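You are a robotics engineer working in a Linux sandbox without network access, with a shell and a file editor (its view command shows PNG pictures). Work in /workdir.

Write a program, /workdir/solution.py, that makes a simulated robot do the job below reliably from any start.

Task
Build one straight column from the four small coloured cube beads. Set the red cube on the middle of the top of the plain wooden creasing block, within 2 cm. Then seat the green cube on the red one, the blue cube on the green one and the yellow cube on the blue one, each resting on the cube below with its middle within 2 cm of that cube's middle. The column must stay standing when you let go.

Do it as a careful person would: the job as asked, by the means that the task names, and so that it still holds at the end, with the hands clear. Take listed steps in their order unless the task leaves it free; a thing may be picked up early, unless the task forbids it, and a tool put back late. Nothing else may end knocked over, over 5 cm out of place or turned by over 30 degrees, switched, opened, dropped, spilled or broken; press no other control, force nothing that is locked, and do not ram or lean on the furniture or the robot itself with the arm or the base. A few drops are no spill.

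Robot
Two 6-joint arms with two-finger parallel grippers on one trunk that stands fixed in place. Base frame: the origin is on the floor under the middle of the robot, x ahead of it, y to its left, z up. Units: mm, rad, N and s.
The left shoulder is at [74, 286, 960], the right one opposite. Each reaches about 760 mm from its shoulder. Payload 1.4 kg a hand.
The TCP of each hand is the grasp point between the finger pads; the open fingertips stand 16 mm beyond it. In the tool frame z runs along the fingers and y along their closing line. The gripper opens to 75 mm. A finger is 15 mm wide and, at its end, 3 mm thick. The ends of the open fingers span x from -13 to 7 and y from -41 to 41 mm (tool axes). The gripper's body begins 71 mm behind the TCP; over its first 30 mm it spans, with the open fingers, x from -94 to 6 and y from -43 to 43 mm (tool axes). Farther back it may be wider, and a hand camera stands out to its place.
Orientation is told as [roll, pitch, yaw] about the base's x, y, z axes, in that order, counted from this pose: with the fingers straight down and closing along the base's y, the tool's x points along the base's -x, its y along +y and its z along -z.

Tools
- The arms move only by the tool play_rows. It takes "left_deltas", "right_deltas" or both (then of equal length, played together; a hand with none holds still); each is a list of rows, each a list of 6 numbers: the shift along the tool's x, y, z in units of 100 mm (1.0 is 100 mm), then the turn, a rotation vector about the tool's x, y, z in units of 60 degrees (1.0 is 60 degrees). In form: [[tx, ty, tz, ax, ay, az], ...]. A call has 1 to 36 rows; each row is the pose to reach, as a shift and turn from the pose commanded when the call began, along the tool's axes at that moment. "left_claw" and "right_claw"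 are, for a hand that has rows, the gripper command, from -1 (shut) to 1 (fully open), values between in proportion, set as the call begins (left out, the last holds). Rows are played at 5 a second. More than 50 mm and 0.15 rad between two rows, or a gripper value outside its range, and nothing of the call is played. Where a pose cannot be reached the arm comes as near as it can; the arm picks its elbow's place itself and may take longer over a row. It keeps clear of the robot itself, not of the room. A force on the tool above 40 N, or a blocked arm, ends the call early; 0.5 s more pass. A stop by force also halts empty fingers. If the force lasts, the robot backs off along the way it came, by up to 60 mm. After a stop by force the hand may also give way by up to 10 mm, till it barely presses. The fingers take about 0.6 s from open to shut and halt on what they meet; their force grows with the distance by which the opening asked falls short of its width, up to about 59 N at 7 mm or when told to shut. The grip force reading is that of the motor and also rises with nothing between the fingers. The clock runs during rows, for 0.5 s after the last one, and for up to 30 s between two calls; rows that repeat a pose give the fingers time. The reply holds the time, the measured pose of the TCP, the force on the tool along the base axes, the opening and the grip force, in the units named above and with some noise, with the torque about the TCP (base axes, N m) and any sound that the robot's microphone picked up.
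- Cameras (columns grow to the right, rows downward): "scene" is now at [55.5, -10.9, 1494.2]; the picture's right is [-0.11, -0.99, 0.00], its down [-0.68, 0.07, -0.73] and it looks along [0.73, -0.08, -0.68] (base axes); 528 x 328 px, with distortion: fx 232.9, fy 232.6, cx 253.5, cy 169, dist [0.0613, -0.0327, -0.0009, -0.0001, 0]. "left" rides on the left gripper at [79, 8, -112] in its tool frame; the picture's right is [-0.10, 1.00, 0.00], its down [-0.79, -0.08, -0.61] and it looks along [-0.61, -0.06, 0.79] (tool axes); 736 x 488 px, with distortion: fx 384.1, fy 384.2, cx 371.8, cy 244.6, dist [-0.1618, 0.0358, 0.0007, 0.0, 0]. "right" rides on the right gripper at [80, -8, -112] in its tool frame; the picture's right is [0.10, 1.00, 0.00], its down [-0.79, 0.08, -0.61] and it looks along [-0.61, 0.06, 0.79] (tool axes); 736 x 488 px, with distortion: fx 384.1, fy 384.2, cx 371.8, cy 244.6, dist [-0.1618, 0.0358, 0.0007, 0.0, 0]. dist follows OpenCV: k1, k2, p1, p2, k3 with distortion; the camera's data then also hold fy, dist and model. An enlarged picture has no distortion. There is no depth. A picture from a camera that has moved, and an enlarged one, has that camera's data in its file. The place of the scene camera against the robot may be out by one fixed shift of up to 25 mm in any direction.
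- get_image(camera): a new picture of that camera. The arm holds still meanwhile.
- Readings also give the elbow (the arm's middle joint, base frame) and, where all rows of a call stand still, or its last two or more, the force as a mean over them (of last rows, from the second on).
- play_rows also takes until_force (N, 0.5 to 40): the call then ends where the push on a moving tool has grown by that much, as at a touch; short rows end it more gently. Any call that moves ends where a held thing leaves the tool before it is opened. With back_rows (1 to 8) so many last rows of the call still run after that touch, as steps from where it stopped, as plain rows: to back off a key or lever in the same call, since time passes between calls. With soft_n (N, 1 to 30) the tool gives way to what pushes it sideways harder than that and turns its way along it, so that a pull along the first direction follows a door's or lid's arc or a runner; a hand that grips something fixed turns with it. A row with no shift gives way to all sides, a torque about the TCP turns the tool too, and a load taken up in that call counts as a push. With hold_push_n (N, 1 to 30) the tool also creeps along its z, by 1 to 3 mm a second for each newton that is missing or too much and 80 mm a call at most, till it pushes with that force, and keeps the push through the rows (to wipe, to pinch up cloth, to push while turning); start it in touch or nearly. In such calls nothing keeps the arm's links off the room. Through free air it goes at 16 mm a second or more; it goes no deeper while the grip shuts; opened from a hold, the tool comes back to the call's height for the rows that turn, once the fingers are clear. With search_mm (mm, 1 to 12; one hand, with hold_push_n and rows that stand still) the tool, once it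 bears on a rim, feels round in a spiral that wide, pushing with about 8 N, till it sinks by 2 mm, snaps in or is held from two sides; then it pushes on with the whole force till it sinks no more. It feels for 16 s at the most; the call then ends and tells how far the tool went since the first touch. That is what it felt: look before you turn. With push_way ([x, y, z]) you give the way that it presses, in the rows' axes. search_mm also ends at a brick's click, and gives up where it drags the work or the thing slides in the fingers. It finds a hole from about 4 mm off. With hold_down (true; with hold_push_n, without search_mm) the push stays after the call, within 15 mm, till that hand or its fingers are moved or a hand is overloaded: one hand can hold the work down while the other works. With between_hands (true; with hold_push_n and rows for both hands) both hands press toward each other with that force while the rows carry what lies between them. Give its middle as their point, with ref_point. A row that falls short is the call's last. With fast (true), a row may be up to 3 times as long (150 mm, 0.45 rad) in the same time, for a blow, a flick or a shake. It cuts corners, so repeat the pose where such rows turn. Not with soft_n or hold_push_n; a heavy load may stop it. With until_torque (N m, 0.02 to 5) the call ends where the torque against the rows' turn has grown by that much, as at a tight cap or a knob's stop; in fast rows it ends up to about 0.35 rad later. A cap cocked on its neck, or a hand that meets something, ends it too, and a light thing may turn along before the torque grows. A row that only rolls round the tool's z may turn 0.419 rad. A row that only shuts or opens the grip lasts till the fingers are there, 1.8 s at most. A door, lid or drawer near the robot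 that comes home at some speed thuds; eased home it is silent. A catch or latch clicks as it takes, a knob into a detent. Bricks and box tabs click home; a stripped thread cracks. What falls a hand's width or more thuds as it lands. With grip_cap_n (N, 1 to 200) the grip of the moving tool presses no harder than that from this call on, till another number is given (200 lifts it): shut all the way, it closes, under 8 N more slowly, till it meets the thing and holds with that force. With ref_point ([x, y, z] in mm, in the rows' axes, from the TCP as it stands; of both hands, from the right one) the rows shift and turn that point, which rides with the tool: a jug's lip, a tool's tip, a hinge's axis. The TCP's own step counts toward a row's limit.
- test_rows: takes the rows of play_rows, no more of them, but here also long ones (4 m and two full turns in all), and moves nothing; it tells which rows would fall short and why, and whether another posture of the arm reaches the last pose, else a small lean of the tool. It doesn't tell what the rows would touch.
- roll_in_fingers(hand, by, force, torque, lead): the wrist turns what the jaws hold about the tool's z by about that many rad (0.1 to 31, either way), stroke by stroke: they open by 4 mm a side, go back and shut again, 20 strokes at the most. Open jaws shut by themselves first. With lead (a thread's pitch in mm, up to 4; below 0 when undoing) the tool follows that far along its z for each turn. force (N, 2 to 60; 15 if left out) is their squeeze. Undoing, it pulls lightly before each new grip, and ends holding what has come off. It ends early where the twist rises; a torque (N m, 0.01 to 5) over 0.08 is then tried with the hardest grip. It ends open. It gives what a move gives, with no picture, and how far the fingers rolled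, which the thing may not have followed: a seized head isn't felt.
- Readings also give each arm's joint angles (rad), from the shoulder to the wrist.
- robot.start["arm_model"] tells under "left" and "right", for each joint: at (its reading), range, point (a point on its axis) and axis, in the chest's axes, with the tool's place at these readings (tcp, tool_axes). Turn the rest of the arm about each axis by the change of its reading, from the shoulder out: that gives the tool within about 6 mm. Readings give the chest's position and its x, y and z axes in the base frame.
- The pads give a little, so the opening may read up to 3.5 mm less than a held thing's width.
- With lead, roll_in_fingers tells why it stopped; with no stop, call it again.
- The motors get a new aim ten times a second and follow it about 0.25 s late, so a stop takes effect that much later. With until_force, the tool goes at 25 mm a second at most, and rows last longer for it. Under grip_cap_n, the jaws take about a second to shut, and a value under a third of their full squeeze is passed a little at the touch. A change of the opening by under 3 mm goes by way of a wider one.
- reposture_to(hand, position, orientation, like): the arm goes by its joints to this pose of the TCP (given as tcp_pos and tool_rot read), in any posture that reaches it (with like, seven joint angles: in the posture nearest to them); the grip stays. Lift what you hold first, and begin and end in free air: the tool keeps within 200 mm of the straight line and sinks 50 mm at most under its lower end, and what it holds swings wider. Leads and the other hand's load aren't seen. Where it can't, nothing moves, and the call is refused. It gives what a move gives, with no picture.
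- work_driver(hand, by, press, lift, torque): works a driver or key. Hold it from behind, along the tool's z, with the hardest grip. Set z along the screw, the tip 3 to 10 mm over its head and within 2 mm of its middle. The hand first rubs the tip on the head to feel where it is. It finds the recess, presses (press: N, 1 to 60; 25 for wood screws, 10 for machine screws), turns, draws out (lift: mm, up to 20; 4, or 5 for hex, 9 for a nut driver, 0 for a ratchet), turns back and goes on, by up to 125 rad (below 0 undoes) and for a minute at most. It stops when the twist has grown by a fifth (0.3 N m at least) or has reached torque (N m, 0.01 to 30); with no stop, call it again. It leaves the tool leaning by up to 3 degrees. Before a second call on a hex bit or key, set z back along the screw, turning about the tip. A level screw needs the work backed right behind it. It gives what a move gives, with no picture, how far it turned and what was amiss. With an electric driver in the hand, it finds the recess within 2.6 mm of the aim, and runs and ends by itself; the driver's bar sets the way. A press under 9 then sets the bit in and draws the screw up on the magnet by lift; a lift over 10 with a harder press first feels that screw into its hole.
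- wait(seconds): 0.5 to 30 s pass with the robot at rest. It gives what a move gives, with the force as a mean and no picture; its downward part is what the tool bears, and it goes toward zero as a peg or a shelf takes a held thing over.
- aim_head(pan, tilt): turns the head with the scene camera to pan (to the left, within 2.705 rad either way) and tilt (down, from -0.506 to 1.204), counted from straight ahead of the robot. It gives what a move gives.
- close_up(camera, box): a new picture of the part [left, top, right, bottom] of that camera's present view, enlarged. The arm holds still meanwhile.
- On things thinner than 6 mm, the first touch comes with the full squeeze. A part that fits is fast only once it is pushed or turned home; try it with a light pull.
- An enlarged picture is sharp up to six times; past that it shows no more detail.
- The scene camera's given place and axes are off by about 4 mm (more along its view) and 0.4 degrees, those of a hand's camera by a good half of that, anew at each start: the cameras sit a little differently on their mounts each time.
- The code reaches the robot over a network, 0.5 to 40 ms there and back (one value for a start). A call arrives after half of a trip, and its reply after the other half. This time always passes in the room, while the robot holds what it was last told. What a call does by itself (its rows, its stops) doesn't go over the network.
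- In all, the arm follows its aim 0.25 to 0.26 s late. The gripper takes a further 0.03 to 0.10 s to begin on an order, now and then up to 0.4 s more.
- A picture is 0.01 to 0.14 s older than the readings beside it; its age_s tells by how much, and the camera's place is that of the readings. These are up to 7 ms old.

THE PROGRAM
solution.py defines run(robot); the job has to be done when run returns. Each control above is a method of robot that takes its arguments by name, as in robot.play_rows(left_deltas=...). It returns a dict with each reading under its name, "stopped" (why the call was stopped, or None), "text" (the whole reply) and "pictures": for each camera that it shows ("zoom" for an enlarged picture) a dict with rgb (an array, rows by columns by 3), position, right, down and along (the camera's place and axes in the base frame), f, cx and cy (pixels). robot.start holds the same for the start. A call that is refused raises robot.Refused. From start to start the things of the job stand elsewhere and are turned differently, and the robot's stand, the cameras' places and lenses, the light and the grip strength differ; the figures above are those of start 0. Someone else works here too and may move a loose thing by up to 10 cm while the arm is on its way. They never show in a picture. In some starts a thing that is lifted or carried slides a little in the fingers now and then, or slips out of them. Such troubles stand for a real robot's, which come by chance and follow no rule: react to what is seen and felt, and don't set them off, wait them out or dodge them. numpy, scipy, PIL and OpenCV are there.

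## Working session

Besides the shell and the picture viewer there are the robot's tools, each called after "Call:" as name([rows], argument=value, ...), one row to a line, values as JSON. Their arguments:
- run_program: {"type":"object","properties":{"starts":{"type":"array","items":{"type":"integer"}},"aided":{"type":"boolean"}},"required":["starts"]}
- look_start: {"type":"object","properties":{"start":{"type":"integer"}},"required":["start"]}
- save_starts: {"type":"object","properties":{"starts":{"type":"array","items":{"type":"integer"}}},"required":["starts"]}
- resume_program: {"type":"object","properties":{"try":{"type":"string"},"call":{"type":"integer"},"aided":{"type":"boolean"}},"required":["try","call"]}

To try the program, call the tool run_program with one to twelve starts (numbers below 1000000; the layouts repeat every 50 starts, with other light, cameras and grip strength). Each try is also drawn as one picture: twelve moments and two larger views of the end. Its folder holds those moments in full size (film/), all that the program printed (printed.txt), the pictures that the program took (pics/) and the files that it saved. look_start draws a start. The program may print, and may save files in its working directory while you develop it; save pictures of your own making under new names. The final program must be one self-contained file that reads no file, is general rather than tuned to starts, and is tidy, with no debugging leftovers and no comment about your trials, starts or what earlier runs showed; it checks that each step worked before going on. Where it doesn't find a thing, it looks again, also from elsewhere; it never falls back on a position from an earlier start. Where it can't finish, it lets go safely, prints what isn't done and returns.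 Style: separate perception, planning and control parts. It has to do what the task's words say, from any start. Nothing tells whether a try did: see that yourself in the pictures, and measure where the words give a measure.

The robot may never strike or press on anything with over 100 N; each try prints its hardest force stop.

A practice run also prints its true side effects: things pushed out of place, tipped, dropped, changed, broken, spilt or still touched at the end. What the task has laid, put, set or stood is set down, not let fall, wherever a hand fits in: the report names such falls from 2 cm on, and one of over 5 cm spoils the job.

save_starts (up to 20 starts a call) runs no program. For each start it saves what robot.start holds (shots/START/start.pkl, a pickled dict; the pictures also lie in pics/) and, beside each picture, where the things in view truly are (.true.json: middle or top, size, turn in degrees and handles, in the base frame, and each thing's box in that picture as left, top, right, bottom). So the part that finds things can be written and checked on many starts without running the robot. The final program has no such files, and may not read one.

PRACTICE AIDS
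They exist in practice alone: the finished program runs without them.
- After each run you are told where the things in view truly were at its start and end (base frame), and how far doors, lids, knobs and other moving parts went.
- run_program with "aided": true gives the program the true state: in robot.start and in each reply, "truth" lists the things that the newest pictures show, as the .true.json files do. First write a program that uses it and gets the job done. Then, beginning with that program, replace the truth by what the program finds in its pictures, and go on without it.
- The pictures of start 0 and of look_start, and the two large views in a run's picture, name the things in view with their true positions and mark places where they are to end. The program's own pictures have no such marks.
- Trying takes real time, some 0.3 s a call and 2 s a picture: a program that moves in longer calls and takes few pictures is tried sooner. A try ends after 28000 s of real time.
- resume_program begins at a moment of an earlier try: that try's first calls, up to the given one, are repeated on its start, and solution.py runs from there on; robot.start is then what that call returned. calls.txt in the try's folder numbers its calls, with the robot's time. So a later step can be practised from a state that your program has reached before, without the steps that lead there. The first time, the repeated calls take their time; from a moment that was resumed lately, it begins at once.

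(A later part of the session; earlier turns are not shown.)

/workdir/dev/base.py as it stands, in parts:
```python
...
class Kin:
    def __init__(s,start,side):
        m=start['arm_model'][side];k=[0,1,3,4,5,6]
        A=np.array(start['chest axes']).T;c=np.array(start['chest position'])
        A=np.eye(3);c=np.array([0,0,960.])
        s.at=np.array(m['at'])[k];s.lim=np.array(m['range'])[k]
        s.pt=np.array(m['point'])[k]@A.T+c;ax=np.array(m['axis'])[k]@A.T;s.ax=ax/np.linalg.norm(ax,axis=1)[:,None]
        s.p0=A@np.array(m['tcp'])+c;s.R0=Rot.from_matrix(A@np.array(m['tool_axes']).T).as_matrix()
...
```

View /workdir/dev/v.png

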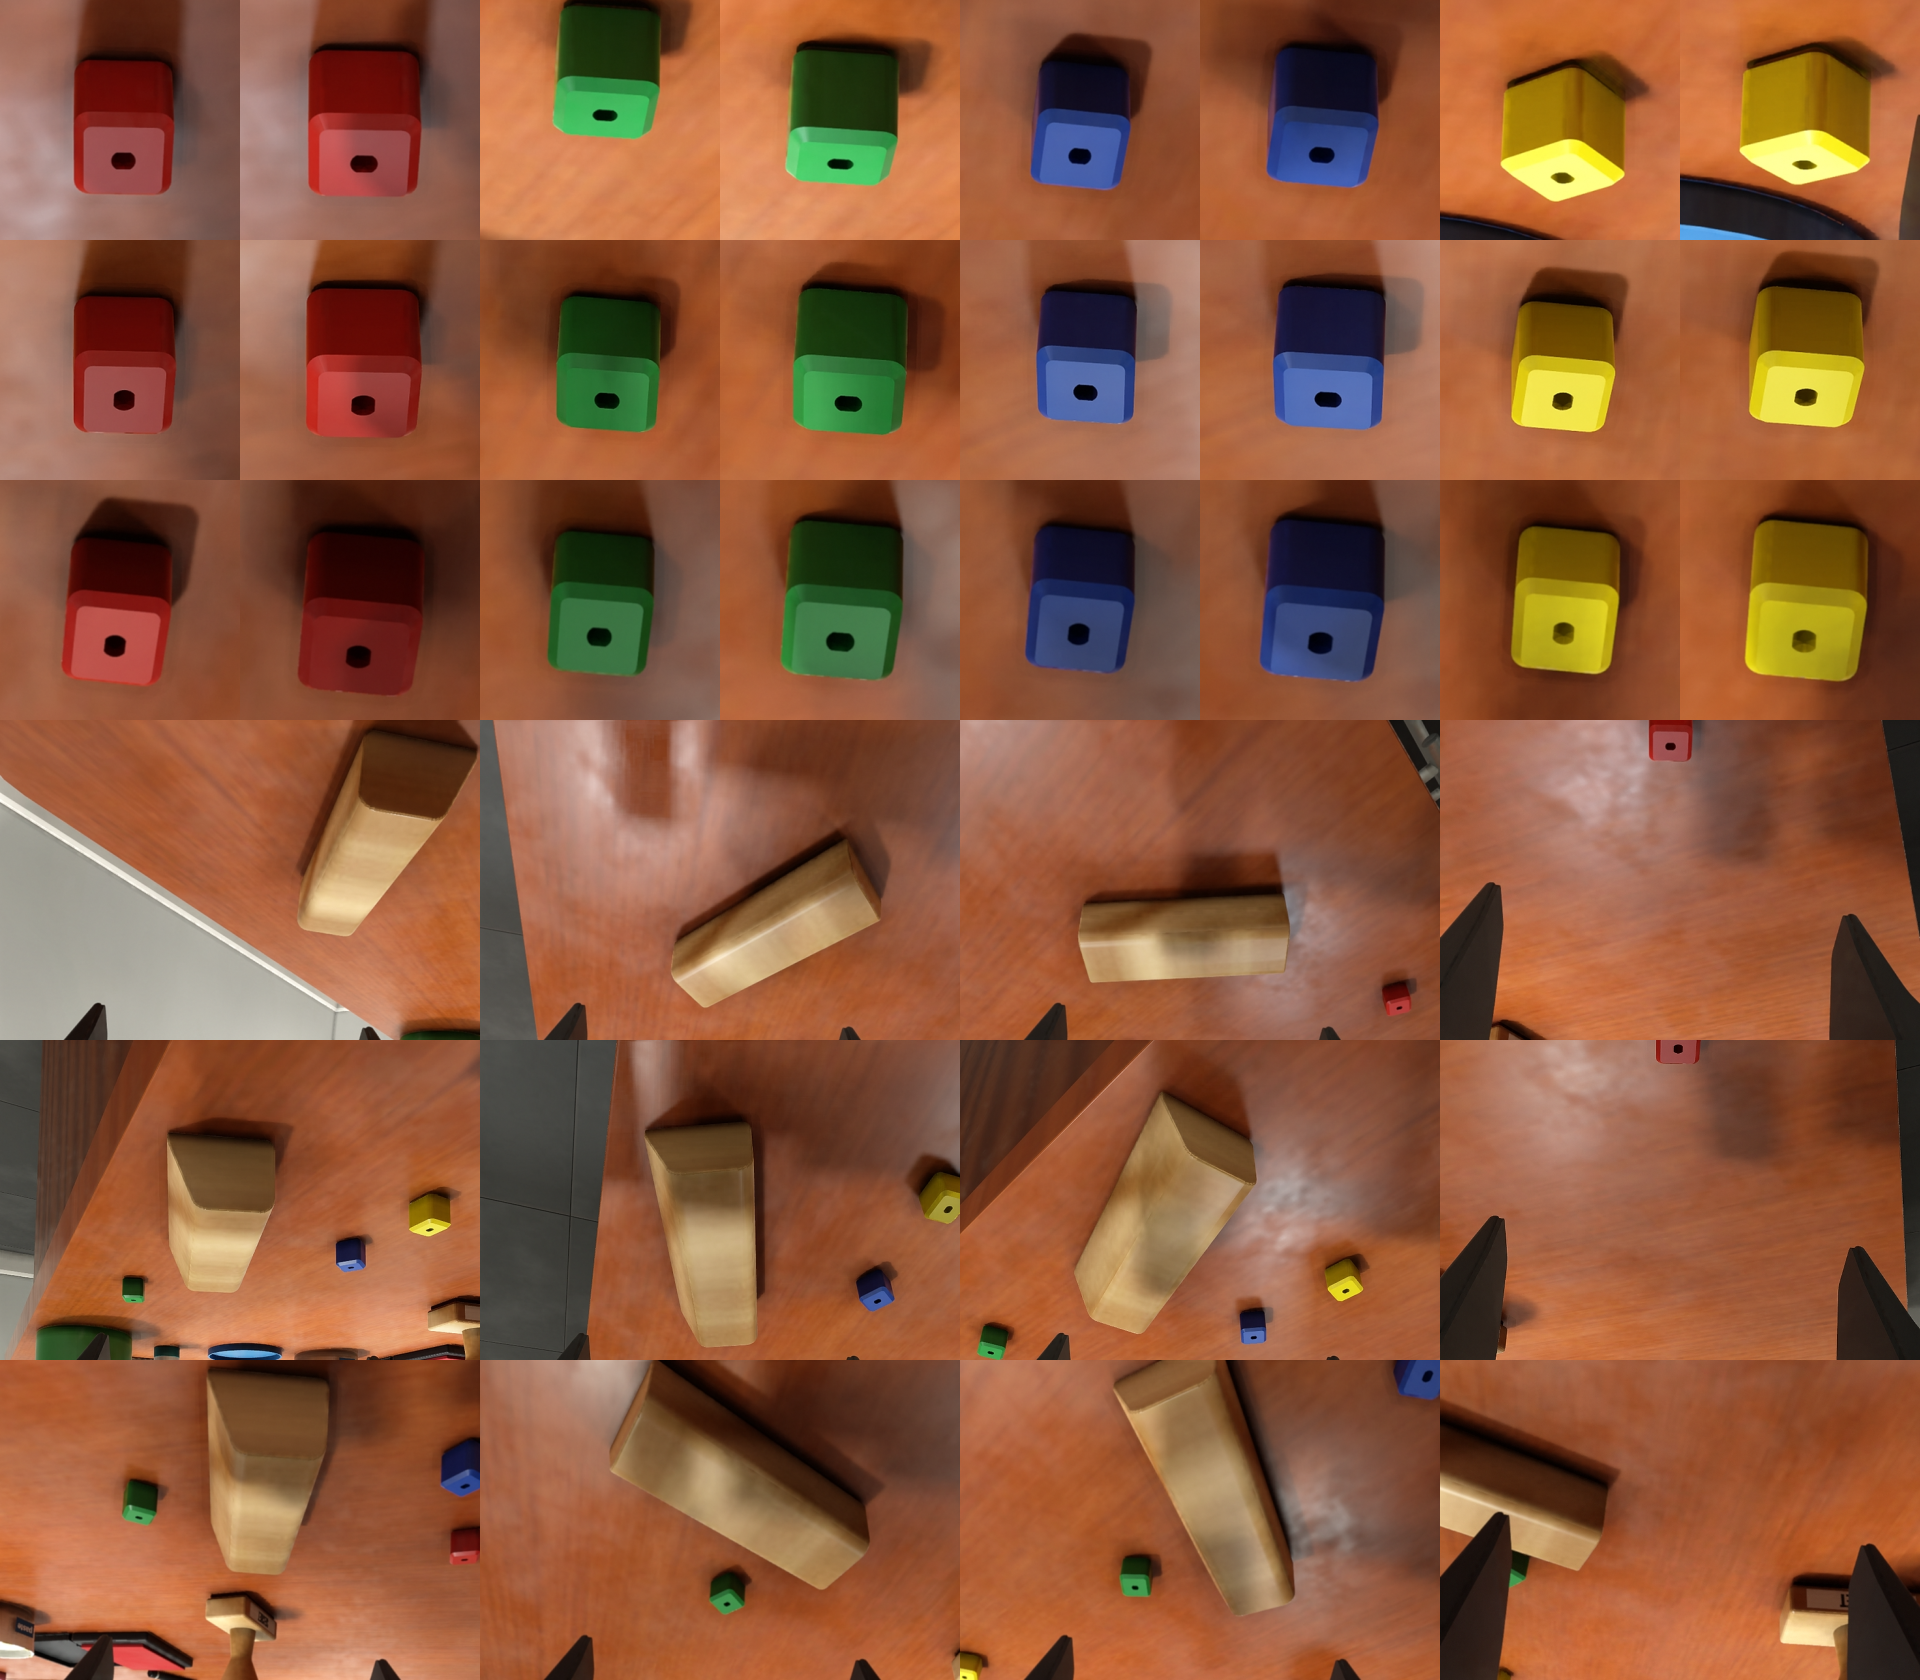

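```bash
cd /workdir; mkdir -p src; cat > src/a_head.py <<'EOF'
"""Stack the red, green, blue and yellow beads on the middle of the creasing block.

Perception  finds the beads, the block and the obstacles with the scene camera, and
            measures poses close up by fitting solid models to hand camera pictures.
Planning    chooses the hand, its heading and its lean for each carry.
Control     steers by the hand camera, because the arms are soft and their readings coarse.

Lengths are in mm and angles in rad. A pose is a 4 x 4 matrix.
"""
from collections import namedtuple

import cv2
import numpy as np
from scipy import ndimage
from scipy.spatial import ConvexHull
from scipy.spatial.transform import Rotation

ORDER = ("red", "green", "blue", "yellow")
SIDES = ("left", "right")
BEAD_SIZE = 12.0
BLOCK_HEIGHT = 24.0
DESK_HEIGHT = 740.0
UP = np.array([0.0, 0.0, 1.0])
FINGERS_DOWN = np.diag([-1.0, 1.0, -1.0])
FINGERTIP = np.array([6.0, 0.0, 16.0])      # the fingers' lowest corner, in tool axes


# ----------------------------------------------------------------------------- geometry

def pose(rotation=None, position=(0.0, 0.0, 0.0)):
    matrix = np.eye(4)
    if rotation is not None:
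        matrix[:3, :3] = rotation
    matrix[:3, 3] = position
    return matrix


def inverse(frame):
    return pose(frame[:3, :3].T, -frame[:3, :3].T @ frame[:3, 3])


def carry(frame, points):
    return np.asarray(points, float) @ frame[:3, :3].T + frame[:3, 3]


def shifted(frame, shift):
    return pose(frame[:3, :3], frame[:3, 3] + shift)


def turn(vector):
    return cv2.Rodrigues(np.asarray(vector, float))[0]


def turn_vector(rotation):
    return Rotation.from_matrix(rotation).as_rotvec()


def heading_of(frame):
    return np.arctan2(frame[1, 0], frame[0, 0])


def upright(position, heading):
    return pose(turn(UP * heading), position)


def wrapped(angle, period=2 * np.pi):
    return (angle + period / 2) % period - period / 2


def unit(vector):
    return vector / np.linalg.norm(vector, axis=-1, keepdims=True)


class Solid:
    """A convex body, kept as its edges and the normals of the two faces along each."""

    def __init__(self, points):
        hull = ConvexHull(points)
        normals = hull.equations[:, :3]
        ends, faces = [], []
        for index, (corners, neighbours) in enumerate(zip(hull.simplices, hull.neighbors)):
            for k, other in enumerate(neighbours):
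                if other > index and normals[index] @ normals[other] < 0.9999:
                    ends.append(hull.points[np.delete(corners, k)])
                    faces.append(normals[[index, other]])
        self.points = hull.points[hull.vertices]
        self.ends = np.array(ends)
        self.faces = np.array(faces)
        self.sharp = (self.faces[:, 0] * self.faces[:, 1]).sum(axis=1) < 0.8

    def edges_seen_from(self, eye, outline_only):
        """The ends of the edges that show, and for each whether it is part of the outline."""
        front = np.einsum("efk,ek->ef", self.faces, eye - self.ends[:, 0]) > 0
        outline = front[:, 0] != front[:, 1]
        seen = outline if outline_only else outline | (front[:, 0] & self.sharp)
        return self.ends[seen], outline[seen]


def bead_solid(radius=1.8, chamfer=1.0):
    """A cube with rounded upright edges and a chamfer round its top and its bottom."""
    half = BEAD_SIZE / 2
    points = []
    for quarter, centre in enumerate([(1, 1), (-1, 1), (-1, -1), (1, -1)]):
        for angle in (quarter + np.linspace(0, 1, 5)) * np.pi / 2:
            for arc, height in ((radius, half - chamfer), (radius - chamfer, half)):
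                x, y = np.multiply(centre, half - radius) + arc * np.array([np.cos(angle), np.sin(angle)])
                points += [(x, y, height), (x, y, -height)]
    return Solid(np.array(points))


def block_solid(profile=((-11, -24), (23, -24), (23, -22.5), (12, -1.5), (9.5, 0), (-9.5, 0), (-11, -1.5))):
    """A bar along x with one sloping flank; the origin is the middle of its flat top."""
    return Solid(np.array([(x, y, z) for x in (-42.5, 42.5) for y, z in profile], float))


BEAD = bead_solid()
BLOCK = block_solid()
EOF
cat > src/b_fit.py <<'EOF'


# --------------------------------------------------------------------------- perception

def camera_pose(picture):
    axes = np.column_stack([picture["right"], picture["down"], picture["along"]])
    return pose(Rotation.from_matrix(axes).as_matrix(), picture["position"])


def lens_matrix(picture):
    return np.array([[picture["f"], 0.0, picture["cx"]],
                     [0.0, picture.get("fy", picture["f"]), picture["cy"]],
                     [0.0, 0.0, 1.0]])


class View:
    """A picture without distortion, and the pose of the camera that took it."""

    def __init__(self, picture):
        self.camera = camera_pose(picture)
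        self.focal = picture["f"]
        self.centre = np.array([picture["cx"], picture["cy"]])
        rgb = picture["rgb"]
        if np.any(picture.get("dist", 0)):
            rgb = cv2.undistort(rgb, lens_matrix(picture), np.asarray(picture["dist"], float))
        self.rgb = rgb.astype(np.float32)
        self.size = np.array(rgb.shape[1::-1])
        self.scores = {}

    @property
    def eye(self):
        return self.camera[:3, 3]

    def project(self, points):
        local = carry(inverse(self.camera), points)
        return self.focal * local[..., :2] / np.maximum(local[..., 2:], 1.0) + self.centre

    def ray(self, pixels):
        flat = (np.asarray(pixels, float) - self.centre) / self.focal
        local = np.concatenate([flat, np.ones_like(flat[..., :1])], axis=-1)
        return unit(local) @ self.camera[:3, :3].T

    def at_height(self, pixels, height):
        ray = self.ray(pixels)
        return self.eye + ray * (height - self.eye[2]) / np.minimum(ray[..., 2:], -1e-3)

    def scale_at(self, point):
        """Pixels for each mm, at that point."""
        return self.focal / max((point - self.eye) @ self.camera[:3, 2], 1.0)

    def holds(self, pixels, margin=0):
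        return np.all((pixels >= margin) & (pixels <= self.size - 1 - margin), axis=-1)

    def silhouette(self, points, grow=0.0):
        """Mask of the convex hull of the points, grown by so many mm."""
        mask = np.zeros(self.size[::-1], np.uint8)
        pixels = np.clip(self.project(points), -1e4, 1e4).astype(np.float32)
        hull = np.round(cv2.convexHull(pixels)).astype(np.int32)
        cv2.fillConvexPoly(mask, hull, 1)
        if grow:
            width = 2 * grow * self.scale_at(np.mean(points, axis=0))
            cv2.polylines(mask, [hull], True, 1, int(np.clip(width, 1, 200)))
        return mask > 0

    def score(self, colour):
        """An image that is above zero where the picture has that colour."""
        if not self.scores:
            self.scores = colour_scores(self.rgb)
        return self.scores[colour]


def colour_scores(rgb):
    """Colour classes from ratios between the channels, which shade and exposure leave alone."""
    level = np.log(cv2.GaussianBlur(rgb, (0, 0), 0.8) + 12.0)
    warm = level[..., 0] - level[..., 1]
    golden = level[..., 1] - level[..., 2]
    return {"red": np.minimum(0.7 * warm - golden - 0.22, warm - 0.25),
            "green": np.minimum(-warm - 0.03, golden + 0.05),
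            "blue": np.minimum(-golden - 0.12, 0.25 - warm),
            "yellow": golden - 3.0 * np.abs(warm) - 0.25,
            "wood": np.minimum(golden - 1.25 * warm - 0.03, warm + 0.05)}


Fit = namedtuple("Fit", "pose support")


def edge_samples(view, solid, frame, outline_only, spacing):
    """Points along the edges that show: in space, in the picture, outward normals, outline flags."""
    ends, outline = solid.edges_seen_from(carry(inverse(frame), view.eye), outline_only)
    ends = carry(frame, ends)
    span = np.diff(view.project(ends), axis=1)[:, 0]
    length = np.linalg.norm(span, axis=1)
    counts = np.minimum(np.round(length / spacing), 60).astype(int)
    edge = np.repeat(np.arange(len(ends)), counts)
    part = (np.arange(len(edge)) - np.repeat(np.cumsum(counts) - counts, counts) + 0.5) / counts[edge]
    points = ends[edge, 0] + part[:, None] * (ends[edge, 1] - ends[edge, 0])
    pixels = view.project(points)
    normals = span[edge, ::-1] * [1, -1] / length[edge, None]
    middle = view.project(carry(frame, solid.points.mean(axis=0)))
    normals *= np.where(((pixels - middle) * normals).sum(axis=1) < 0, -1, 1)[:, None]
    return points, pixels, normals, outline[edge]


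def find_steps(image, pixels, normals, reach, spacing):
    """For each sample, the offset along its normal to the likeliest step in the image, and its strength.

    In a colour score only a fall counts as a step, in a colour picture any change.
    """
    offsets = np.arange(-np.ceil(reach) - 2, np.ceil(reach) + 3)
    beside = np.linspace(-0.4, 0.4, 3) * spacing
    grid = (pixels[:, None, None] + offsets[None, :, None, None] * normals[:, None, None]
            + beside[None, None, :, None] * (normals[:, ::-1] * [1, -1])[:, None, None])
    grid = grid.reshape(len(pixels), -1, 2).astype(np.float32)
    values = cv2.remap(image, grid, None, cv2.INTER_LINEAR, borderMode=cv2.BORDER_REPLICATE)
    profile = values.reshape(len(pixels), len(offsets), len(beside), -1).mean(axis=2)
    slope = ndimage.gaussian_filter1d(profile, 0.9, axis=1, order=1, mode="nearest")
    strength = np.maximum(-slope[..., 0], 0) if image.ndim == 2 else np.linalg.norm(slope, axis=2)
    before, here, after = strength[:, :-2], strength[:, 1:-1], strength[:, 2:]
    peaks = np.where((here > before) & (here >= after), here, 0)
    best = (peaks * np.exp(-(offsets[1:-1] / reach) ** 2)).argmax(axis=1)
    pick = np.arange(len(pixels)), best
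    bend = np.minimum(before[pick] - 2 * here[pick] + after[pick], -1e-9)
    return offsets[best + 1] + np.clip(0.5 * (before[pick] - after[pick]) / bend, -0.5, 0.5), peaks[pick]


def fit_edges(view, solid, frame, prior, spread, reaches, colour=None, hidden=None):
    """Move a pose until the solid's edges lie on steps in the picture.

    With a colour, the outline is fitted to that colour's border, else all edges to the picture.
    prior and spread (shift, then turn, along the base axes) tell what is known beforehand.
    """
    if colour:
        image, faint = np.clip(view.score(colour), -0.15, 0.15), 0.015
    else:
        image, faint = 16.0 * np.sqrt(view.rgb), 2.0
    spacing = np.clip(0.7 * view.scale_at(frame[:3, 3]), 3.0, 9.0)
    support = 0.0
    for reach in reaches:
        points, pixels, normals, outline = edge_samples(view, solid, frame, bool(colour), spacing)
        keep = view.holds(pixels, 3)
        if hidden is not None:
            keep[keep] = ~hidden[pixels[keep, 1].astype(int), pixels[keep, 0].astype(int)]
        if keep.sum() < 6:
            return Fit(frame, 0.0)
        points, pixels, normals = points[keep], pixels[keep], normals[keep]
        offsets, strength = find_steps(image, pixels, normals, reach, spacing)
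        trust = strength ** 2 / (strength ** 2 + faint ** 2)
        gradient = np.stack([((view.project(points + 0.01 * axis) - pixels) * normals).sum(axis=1)
                             for axis in np.eye(3)], axis=1) / 0.01
        jacobian = np.hstack([gradient, np.cross(points - frame[:3, 3], gradient)])
        drift = np.r_[prior[:3, 3] - frame[:3, 3], turn_vector(prior[:3, :3] @ frame[:3, :3].T)]
        stiffness = np.asarray(spread, float) ** -2
        noise = max(0.3 * reach, 0.8)
        step = np.zeros(6)
        for tolerance in (4 * noise, 2 * noise, noise, noise):
            weight = trust / (1 + ((offsets - jacobian @ step) / tolerance) ** 2) / (2 * noise) ** 2
            step = np.linalg.solve(jacobian.T @ (weight[:, None] * jacobian) + np.diag(stiffness),
                                   jacobian.T @ (weight * offsets) + stiffness * drift)
        frame = pose(turn(step[3:]) @ frame[:3, :3], frame[:3, 3] + step[:3])
        support = float(np.mean(trust * np.exp(-0.5 * ((offsets - jacobian @ step) / (1.5 * noise)) ** 2)))
    return Fit(frame, support)
EOF
cat > dev/lib.py <<'EOF'
import glob,pickle,sys,time
exec(''.join(open(f).read() for f in sorted(glob.glob('/workdir/src/*.py'))))
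np.set_printoptions(linewidth=200,suppress=True,precision=2)
def draw(view,items,crop=None,size=None,gain=1.0):
    k=2;im=cv2.resize(np.clip(view.rgb*gain,0,255).astype(np.uint8),None,fx=k,fy=k,interpolation=cv2.INTER_CUBIC)
    for solid,T in items:
        e,o=solid.edges_seen_from(carry(inverse(T),view.eye),False)
        for a,b in (view.project(carry(T,e))+.5)*k-.5:
            cv2.line(im,tuple((a*16).astype(int)),tuple((b*16).astype(int)),(0,255,255),1,cv2.LINE_AA,4)
    if crop:
        c=np.mean([view.project(carry(T,s.points.mean(0))) for s,T in items],0)*k
        im=cv2.getRectSubPix(im,(crop*k,crop*k),(float(c[0]),float(c[1])))
    if size: im=cv2.resize(im,size,interpolation=cv2.INTER_AREA)
    return im
def sheet(ims,n,name='/workdir/dev/v.png'):
    ims=list(ims)
    while len(ims)%n: ims.append(np.zeros_like(ims[0]))
    cv2.imwrite(name,np.vstack([np.hstack(ims[i:i+n]) for i in range(0,len(ims),n)])[:,:,::-1])
EOF
cat > dev/t1.py <<'EOF'
from lib import *
data=[]
for d in sorted(glob.glob('runs/008*')):
    for n,r in pickle.load(open(d+'/log.pkl','rb')):
        if n=='bead': data.append((View(r['pictures']['zoom']),r['colour'],r['bead']))
fits=[]
for v,c,b in data:
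    m=(v.score(c)>0).astype(np.uint8);n,l,st,cc=cv2.connectedComponentsWithStats(m);k=1+st[1:,4].argmax()
    ray=v.ray(cc[k]);dist=v.focal*np.sqrt(144*.95*np.abs(ray).sum()/st[k,4])
    T=upright(v.eye+ray*dist,np.radians(b['yaw']));sp=[30,30,30,.08,.08,.3]
    f=fit_edges(v,BEAD,T,T,sp,[25,15,8,5],c);g=fit_edges(v,BEAD,f.pose,T,sp,[6,4,3,2.5,2.5]);fits.append((g.pose,T,sp))
def ev(B): 
    return np.mean([fit_edges(v,B,f,T,sp,[5,3,2.5,2.5]).support for (v,c,b),(f,T,sp) in zip(data,fits)])
for r in (1.4,1.6,1.8,2.0,2.2): print(r,[round(ev(bead_solid(r,c)),3) for c in (0.7,0.8,0.9,1.0,1.1,1.2)])
EOF
python3 dev/t1.py
```

```text
1.4 [np.float64(0.584), np.float64(0.608), np.float64(0.631), np.float64(0.668), np.float64(0.772), np.float64(0.811)]
1.6 [np.float64(0.587), np.float64(0.626), np.float64(0.663), np.float64(0.715), np.float64(0.815), np.float64(0.859)]
1.8 [np.float64(0.586), np.float64(0.615), np.float64(0.674), np.float64(0.746), np.float64(0.842), np.float64(0.901)]
2.0 [np.float64(0.579), np.float64(0.603), np.float64(0.65), np.float64(0.718), np.float64(0.839), np.float64(0.923)]
2.2 [np.float64(0.563), np.float64(0.588), np.float64(0.625), np.float64(0.689), np.float64(0.811), np.float64(0.908)]
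```

```bash
cd /workdir && ls -la . src dev && cat src/a_head.py src/b_fit.py
```

```text
.:
total 40
drwxr-xr-x  8 agent agent 4096 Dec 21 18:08 .
drwxr-xr-x 22 root  root  4096 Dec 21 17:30 ..
drwxr-xr-x  2 agent agent 4096 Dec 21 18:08 dev
drwxr-xr-x  2 agent agent 4096 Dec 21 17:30 pics
drwxr-xr-x 21 agent agent 4096 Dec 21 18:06 runs
drwxr-xr-x 42 agent agent 4096 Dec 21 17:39 shots
-rw-r--r--  1 agent agent 5928 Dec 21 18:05 solution.py
drwxr-xr-x  2 agent agent 4096 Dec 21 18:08 src
drwxr-xr-x  3 agent agent 4096 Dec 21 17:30 start0

dev:
total 16128
drwxr-xr-x 2 agent agent    4096 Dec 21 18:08 .
drwxr-xr-x 8 agent agent    4096 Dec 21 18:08 ..
-rw-r--r-- 1 agent agent    1073 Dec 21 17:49 an2.py
-rw-r--r-- 1 agent agent     578 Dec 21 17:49 an2b.py
-rw-r--r-- 1 agent agent    1441 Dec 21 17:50 an2c.py
-rw-r--r-- 1 agent agent     399 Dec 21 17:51 an3.py
-rw-r--r-- 1 agent agent    1333 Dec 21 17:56 an4.py
-rw-r--r-- 1 agent agent    1061 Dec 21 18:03 an5.py
-rw-r--r-- 1 agent agent    1551 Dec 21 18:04 an6.py
-rw-r--r-- 1 agent agent    3501 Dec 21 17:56 base.py
-rw-r--r-- 1 agent agent 1400261 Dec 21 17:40 beads.png
-rw-r--r-- 1 agent agent 1989147 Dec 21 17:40 blocks.png
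-rw-r--r-- 1 agent agent    1310 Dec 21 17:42 e1.py
-rw-r--r-- 1 agent agent    1810 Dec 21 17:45 e2.py
-rw-r--r-- 1 agent agent    1692 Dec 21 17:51 e3.py
-rw-r--r-- 1 agent agent     637 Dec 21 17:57 e4.py
-rw-r--r-- 1 agent agent     783 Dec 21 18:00 e5.py
-rw-r--r-- 1 agent agent    2427 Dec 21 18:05 e6.py
-rw-r--r-- 1 agent agent    1049 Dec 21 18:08 lib.py
-rw-r--r-- 1 agent agent 4864072 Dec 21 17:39 scenes0.png
-rw-r--r-- 1 agent agent 4923658 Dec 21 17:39 scenes20.png
-rw-r--r-- 1 agent agent     837 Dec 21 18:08 t1.py
-rw-r--r-- 1 agent agent 3254019 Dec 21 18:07 v.png

src:
total 24
drwxr-xr-x 2 agent agent 4096 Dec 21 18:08 .
drwxr-xr-x 8 agent agent 4096 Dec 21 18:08 ..
-rw-r--r-- 1 agent agent 4101 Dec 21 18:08 a_head.py
-rw-r--r-- 1 agent agent 7924 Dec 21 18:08 b_fit.py
"""Stack the red, green, blue and yellow beads on the middle of the creasing block.

Perception  finds the beads, the block and the obstacles with the scene camera, and
            measures poses close up by fitting solid models to hand camera pictures.
Planning    chooses the hand, its heading and its lean for each carry.
Control     steers by the hand camera, because the arms are soft and their readings coarse.

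Lengths are in mm and angles in rad. A pose is a 4 x 4 matrix.
"""
from collections import namedtuple

import cv2
import numpy as np
from scipy import ndimage
from scipy.spatial import ConvexHull
from scipy.spatial.transform import Rotation

ORDER = ("red", "green", "blue", "yellow")
SIDES = ("left", "right")
BEAD_SIZE = 12.0
BLOCK_HEIGHT = 24.0
DESK_HEIGHT = 740.0
UP = np.array([0.0, 0.0, 1.0])
FINGERS_DOWN = np.diag([-1.0, 1.0, -1.0])
FINGERTIP = np.array([6.0, 0.0, 16.0])      # the fingers' lowest corner, in tool axes


# ----------------------------------------------------------------------------- geometry

def pose(rotation=None, position=(0.0, 0.0, 0.0)):
    matrix = np.eye(4)
    if rotation is not None:
        matrix[:3, :3] = rotation
    matrix[:3, 3] = position
    return matrix


def inverse(frame):
    return pose(frame[:3, :3].T, -frame[:3, :3].T @ frame[:3, 3])


def carry(frame, points):
    return np.asarray(points, float) @ frame[:3, :3].T + frame[:3, 3]


def shifted(frame, shift):
    return pose(frame[:3, :3], frame[:3, 3] + shift)


def turn(vector):
    return cv2.Rodrigues(np.asarray(vector, float))[0]


def turn_vector(rotation):
    return Rotation.from_matrix(rotation).as_rotvec()


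def heading_of(frame):
    return np.arctan2(frame[1, 0], frame[0, 0])


def upright(position, heading):
    return pose(turn(UP * heading), position)


def wrapped(angle, period=2 * np.pi):
    return (angle + period / 2) % period - period / 2


def unit(vector):
    return vector / np.linalg.norm(vector, axis=-1, keepdims=True)


class Solid:
    """A convex body, kept as its edges and the normals of the two faces along each."""

    def __init__(self, points):
        hull = ConvexHull(points)
        normals = hull.equations[:, :3]
        ends, faces = [], []
        for index, (corners, neighbours) in enumerate(zip(hull.simplices, hull.neighbors)):
            for k, other in enumerate(neighbours):
                if other > index and normals[index] @ normals[other] < 0.9999:
                    ends.append(hull.points[np.delete(corners, k)])
                    faces.append(normals[[index, other]])
        self.points = hull.points[hull.vertices]
        self.ends = np.array(ends)
        self.faces = np.array(faces)
        self.sharp = (self.faces[:, 0] * self.faces[:, 1]).sum(axis=1) < 0.8

    def edges_seen_from(self, eye, outline_only):
        """The ends of the edges that show, and for each whether it is part of the outline."""
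        front = np.einsum("efk,ek->ef", self.faces, eye - self.ends[:, 0]) > 0
        outline = front[:, 0] != front[:, 1]
        seen = outline if outline_only else outline | (front[:, 0] & self.sharp)
        return self.ends[seen], outline[seen]


def bead_solid(radius=1.8, chamfer=1.0):
    """A cube with rounded upright edges and a chamfer round its top and its bottom."""
    half = BEAD_SIZE / 2
    points = []
    for quarter, centre in enumerate([(1, 1), (-1, 1), (-1, -1), (1, -1)]):
        for angle in (quarter + np.linspace(0, 1, 5)) * np.pi / 2:
            for arc, height in ((radius, half - chamfer), (radius - chamfer, half)):
                x, y = np.multiply(centre, half - radius) + arc * np.array([np.cos(angle), np.sin(angle)])
                points += [(x, y, height), (x, y, -height)]
    return Solid(np.array(points))


def block_solid(profile=((-11, -24), (23, -24), (23, -22.5), (12, -1.5), (9.5, 0), (-9.5, 0), (-11, -1.5))):
    """A bar along x with one sloping flank; the origin is the middle of its flat top."""
    return Solid(np.array([(x, y, z) for x in (-42.5, 42.5) for y, z in profile], float))


BEAD = bead_solid()
BLOCK = block_solid()


# --------------------------------------------------------------------------- perception

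def camera_pose(picture):
    axes = np.column_stack([picture["right"], picture["down"], picture["along"]])
    return pose(Rotation.from_matrix(axes).as_matrix(), picture["position"])


def lens_matrix(picture):
    return np.array([[picture["f"], 0.0, picture["cx"]],
                     [0.0, picture.get("fy", picture["f"]), picture["cy"]],
                     [0.0, 0.0, 1.0]])


class View:
    """A picture without distortion, and the pose of the camera that took it."""

    def __init__(self, picture):
        self.camera = camera_pose(picture)
        self.focal = picture["f"]
        self.centre = np.array([picture["cx"], picture["cy"]])
        rgb = picture["rgb"]
        if np.any(picture.get("dist", 0)):
            rgb = cv2.undistort(rgb, lens_matrix(picture), np.asarray(picture["dist"], float))
        self.rgb = rgb.astype(np.float32)
        self.size = np.array(rgb.shape[1::-1])
        self.scores = {}

    @property
    def eye(self):
        return self.camera[:3, 3]

    def project(self, points):
        local = carry(inverse(self.camera), points)
        return self.focal * local[..., :2] / np.maximum(local[..., 2:], 1.0) + self.centre

    def ray(self, pixels):
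        flat = (np.asarray(pixels, float) - self.centre) / self.focal
        local = np.concatenate([flat, np.ones_like(flat[..., :1])], axis=-1)
        return unit(local) @ self.camera[:3, :3].T

    def at_height(self, pixels, height):
        ray = self.ray(pixels)
        return self.eye + ray * (height - self.eye[2]) / np.minimum(ray[..., 2:], -1e-3)

    def scale_at(self, point):
        """Pixels for each mm, at that point."""
        return self.focal / max((point - self.eye) @ self.camera[:3, 2], 1.0)

    def holds(self, pixels, margin=0):
        return np.all((pixels >= margin) & (pixels <= self.size - 1 - margin), axis=-1)

    def silhouette(self, points, grow=0.0):
        """Mask of the convex hull of the points, grown by so many mm."""
        mask = np.zeros(self.size[::-1], np.uint8)
        pixels = np.clip(self.project(points), -1e4, 1e4).astype(np.float32)
        hull = np.round(cv2.convexHull(pixels)).astype(np.int32)
        cv2.fillConvexPoly(mask, hull, 1)
        if grow:
            width = 2 * grow * self.scale_at(np.mean(points, axis=0))
            cv2.polylines(mask, [hull], True, 1, int(np.clip(width, 1, 200)))
        return mask > 0

    def score(self, colour):
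        """An image that is above zero where the picture has that colour."""
        if not self.scores:
            self.scores = colour_scores(self.rgb)
        return self.scores[colour]


def colour_scores(rgb):
    """Colour classes from ratios between the channels, which shade and exposure leave alone."""
    level = np.log(cv2.GaussianBlur(rgb, (0, 0), 0.8) + 12.0)
    warm = level[..., 0] - level[..., 1]
    golden = level[..., 1] - level[..., 2]
    return {"red": np.minimum(0.7 * warm - golden - 0.22, warm - 0.25),
            "green": np.minimum(-warm - 0.03, golden + 0.05),
            "blue": np.minimum(-golden - 0.12, 0.25 - warm),
            "yellow": golden - 3.0 * np.abs(warm) - 0.25,
            "wood": np.minimum(golden - 1.25 * warm - 0.03, warm + 0.05)}


Fit = namedtuple("Fit", "pose support")


def edge_samples(view, solid, frame, outline_only, spacing):
    """Points along the edges that show: in space, in the picture, outward normals, outline flags."""
    ends, outline = solid.edges_seen_from(carry(inverse(frame), view.eye), outline_only)
    ends = carry(frame, ends)
    span = np.diff(view.project(ends), axis=1)[:, 0]
    length = np.linalg.norm(span, axis=1)
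    counts = np.minimum(np.round(length / spacing), 60).astype(int)
    edge = np.repeat(np.arange(len(ends)), counts)
    part = (np.arange(len(edge)) - np.repeat(np.cumsum(counts) - counts, counts) + 0.5) / counts[edge]
    points = ends[edge, 0] + part[:, None] * (ends[edge, 1] - ends[edge, 0])
    pixels = view.project(points)
    normals = span[edge, ::-1] * [1, -1] / length[edge, None]
    middle = view.project(carry(frame, solid.points.mean(axis=0)))
    normals *= np.where(((pixels - middle) * normals).sum(axis=1) < 0, -1, 1)[:, None]
    return points, pixels, normals, outline[edge]


def find_steps(image, pixels, normals, reach, spacing):
    """For each sample, the offset along its normal to the likeliest step in the image, and its strength.

    In a colour score only a fall counts as a step, in a colour picture any change.
    """
    offsets = np.arange(-np.ceil(reach) - 2, np.ceil(reach) + 3)
    beside = np.linspace(-0.4, 0.4, 3) * spacing
    grid = (pixels[:, None, None] + offsets[None, :, None, None] * normals[:, None, None]
            + beside[None, None, :, None] * (normals[:, ::-1] * [1, -1])[:, None, None])
    grid = grid.reshape(len(pixels), -1, 2).astype(np.float32)
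    values = cv2.remap(image, grid, None, cv2.INTER_LINEAR, borderMode=cv2.BORDER_REPLICATE)
    profile = values.reshape(len(pixels), len(offsets), len(beside), -1).mean(axis=2)
    slope = ndimage.gaussian_filter1d(profile, 0.9, axis=1, order=1, mode="nearest")
    strength = np.maximum(-slope[..., 0], 0) if image.ndim == 2 else np.linalg.norm(slope, axis=2)
    before, here, after = strength[:, :-2], strength[:, 1:-1], strength[:, 2:]
    peaks = np.where((here > before) & (here >= after), here, 0)
    best = (peaks * np.exp(-(offsets[1:-1] / reach) ** 2)).argmax(axis=1)
    pick = np.arange(len(pixels)), best
    bend = np.minimum(before[pick] - 2 * here[pick] + after[pick], -1e-9)
    return offsets[best + 1] + np.clip(0.5 * (before[pick] - after[pick]) / bend, -0.5, 0.5), peaks[pick]


def fit_edges(view, solid, frame, prior, spread, reaches, colour=None, hidden=None):
    """Move a pose until the solid's edges lie on steps in the picture.

    With a colour, the outline is fitted to that colour's border, else all edges to the picture.
    prior and spread (shift, then turn, along the base axes) tell what is known beforehand.
    """
    if colour:
        image, faint = np.clip(view.score(colour), -0.15, 0.15), 0.015
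    else:
        image, faint = 16.0 * np.sqrt(view.rgb), 2.0
    spacing = np.clip(0.7 * view.scale_at(frame[:3, 3]), 3.0, 9.0)
    support = 0.0
    for reach in reaches:
        points, pixels, normals, outline = edge_samples(view, solid, frame, bool(colour), spacing)
        keep = view.holds(pixels, 3)
        if hidden is not None:
            keep[keep] = ~hidden[pixels[keep, 1].astype(int), pixels[keep, 0].astype(int)]
        if keep.sum() < 6:
            return Fit(frame, 0.0)
        points, pixels, normals = points[keep], pixels[keep], normals[keep]
        offsets, strength = find_steps(image, pixels, normals, reach, spacing)
        trust = strength ** 2 / (strength ** 2 + faint ** 2)
        gradient = np.stack([((view.project(points + 0.01 * axis) - pixels) * normals).sum(axis=1)
                             for axis in np.eye(3)], axis=1) / 0.01
        jacobian = np.hstack([gradient, np.cross(points - frame[:3, 3], gradient)])
        drift = np.r_[prior[:3, 3] - frame[:3, 3], turn_vector(prior[:3, :3] @ frame[:3, :3].T)]
        stiffness = np.asarray(spread, float) ** -2
        noise = max(0.3 * reach, 0.8)
        step = np.zeros(6)
        for tolerance in (4 * noise, 2 * noise, noise, noise):
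            weight = trust / (1 + ((offsets - jacobian @ step) / tolerance) ** 2) / (2 * noise) ** 2
            step = np.linalg.solve(jacobian.T @ (weight[:, None] * jacobian) + np.diag(stiffness),
                                   jacobian.T @ (weight * offsets) + stiffness * drift)
        frame = pose(turn(step[3:]) @ frame[:3, :3], frame[:3, 3] + step[:3])
        support = float(np.mean(trust * np.exp(-0.5 * ((offsets - jacobian @ step) / (1.5 * noise)) ** 2)))
    return Fit(frame, support)
```

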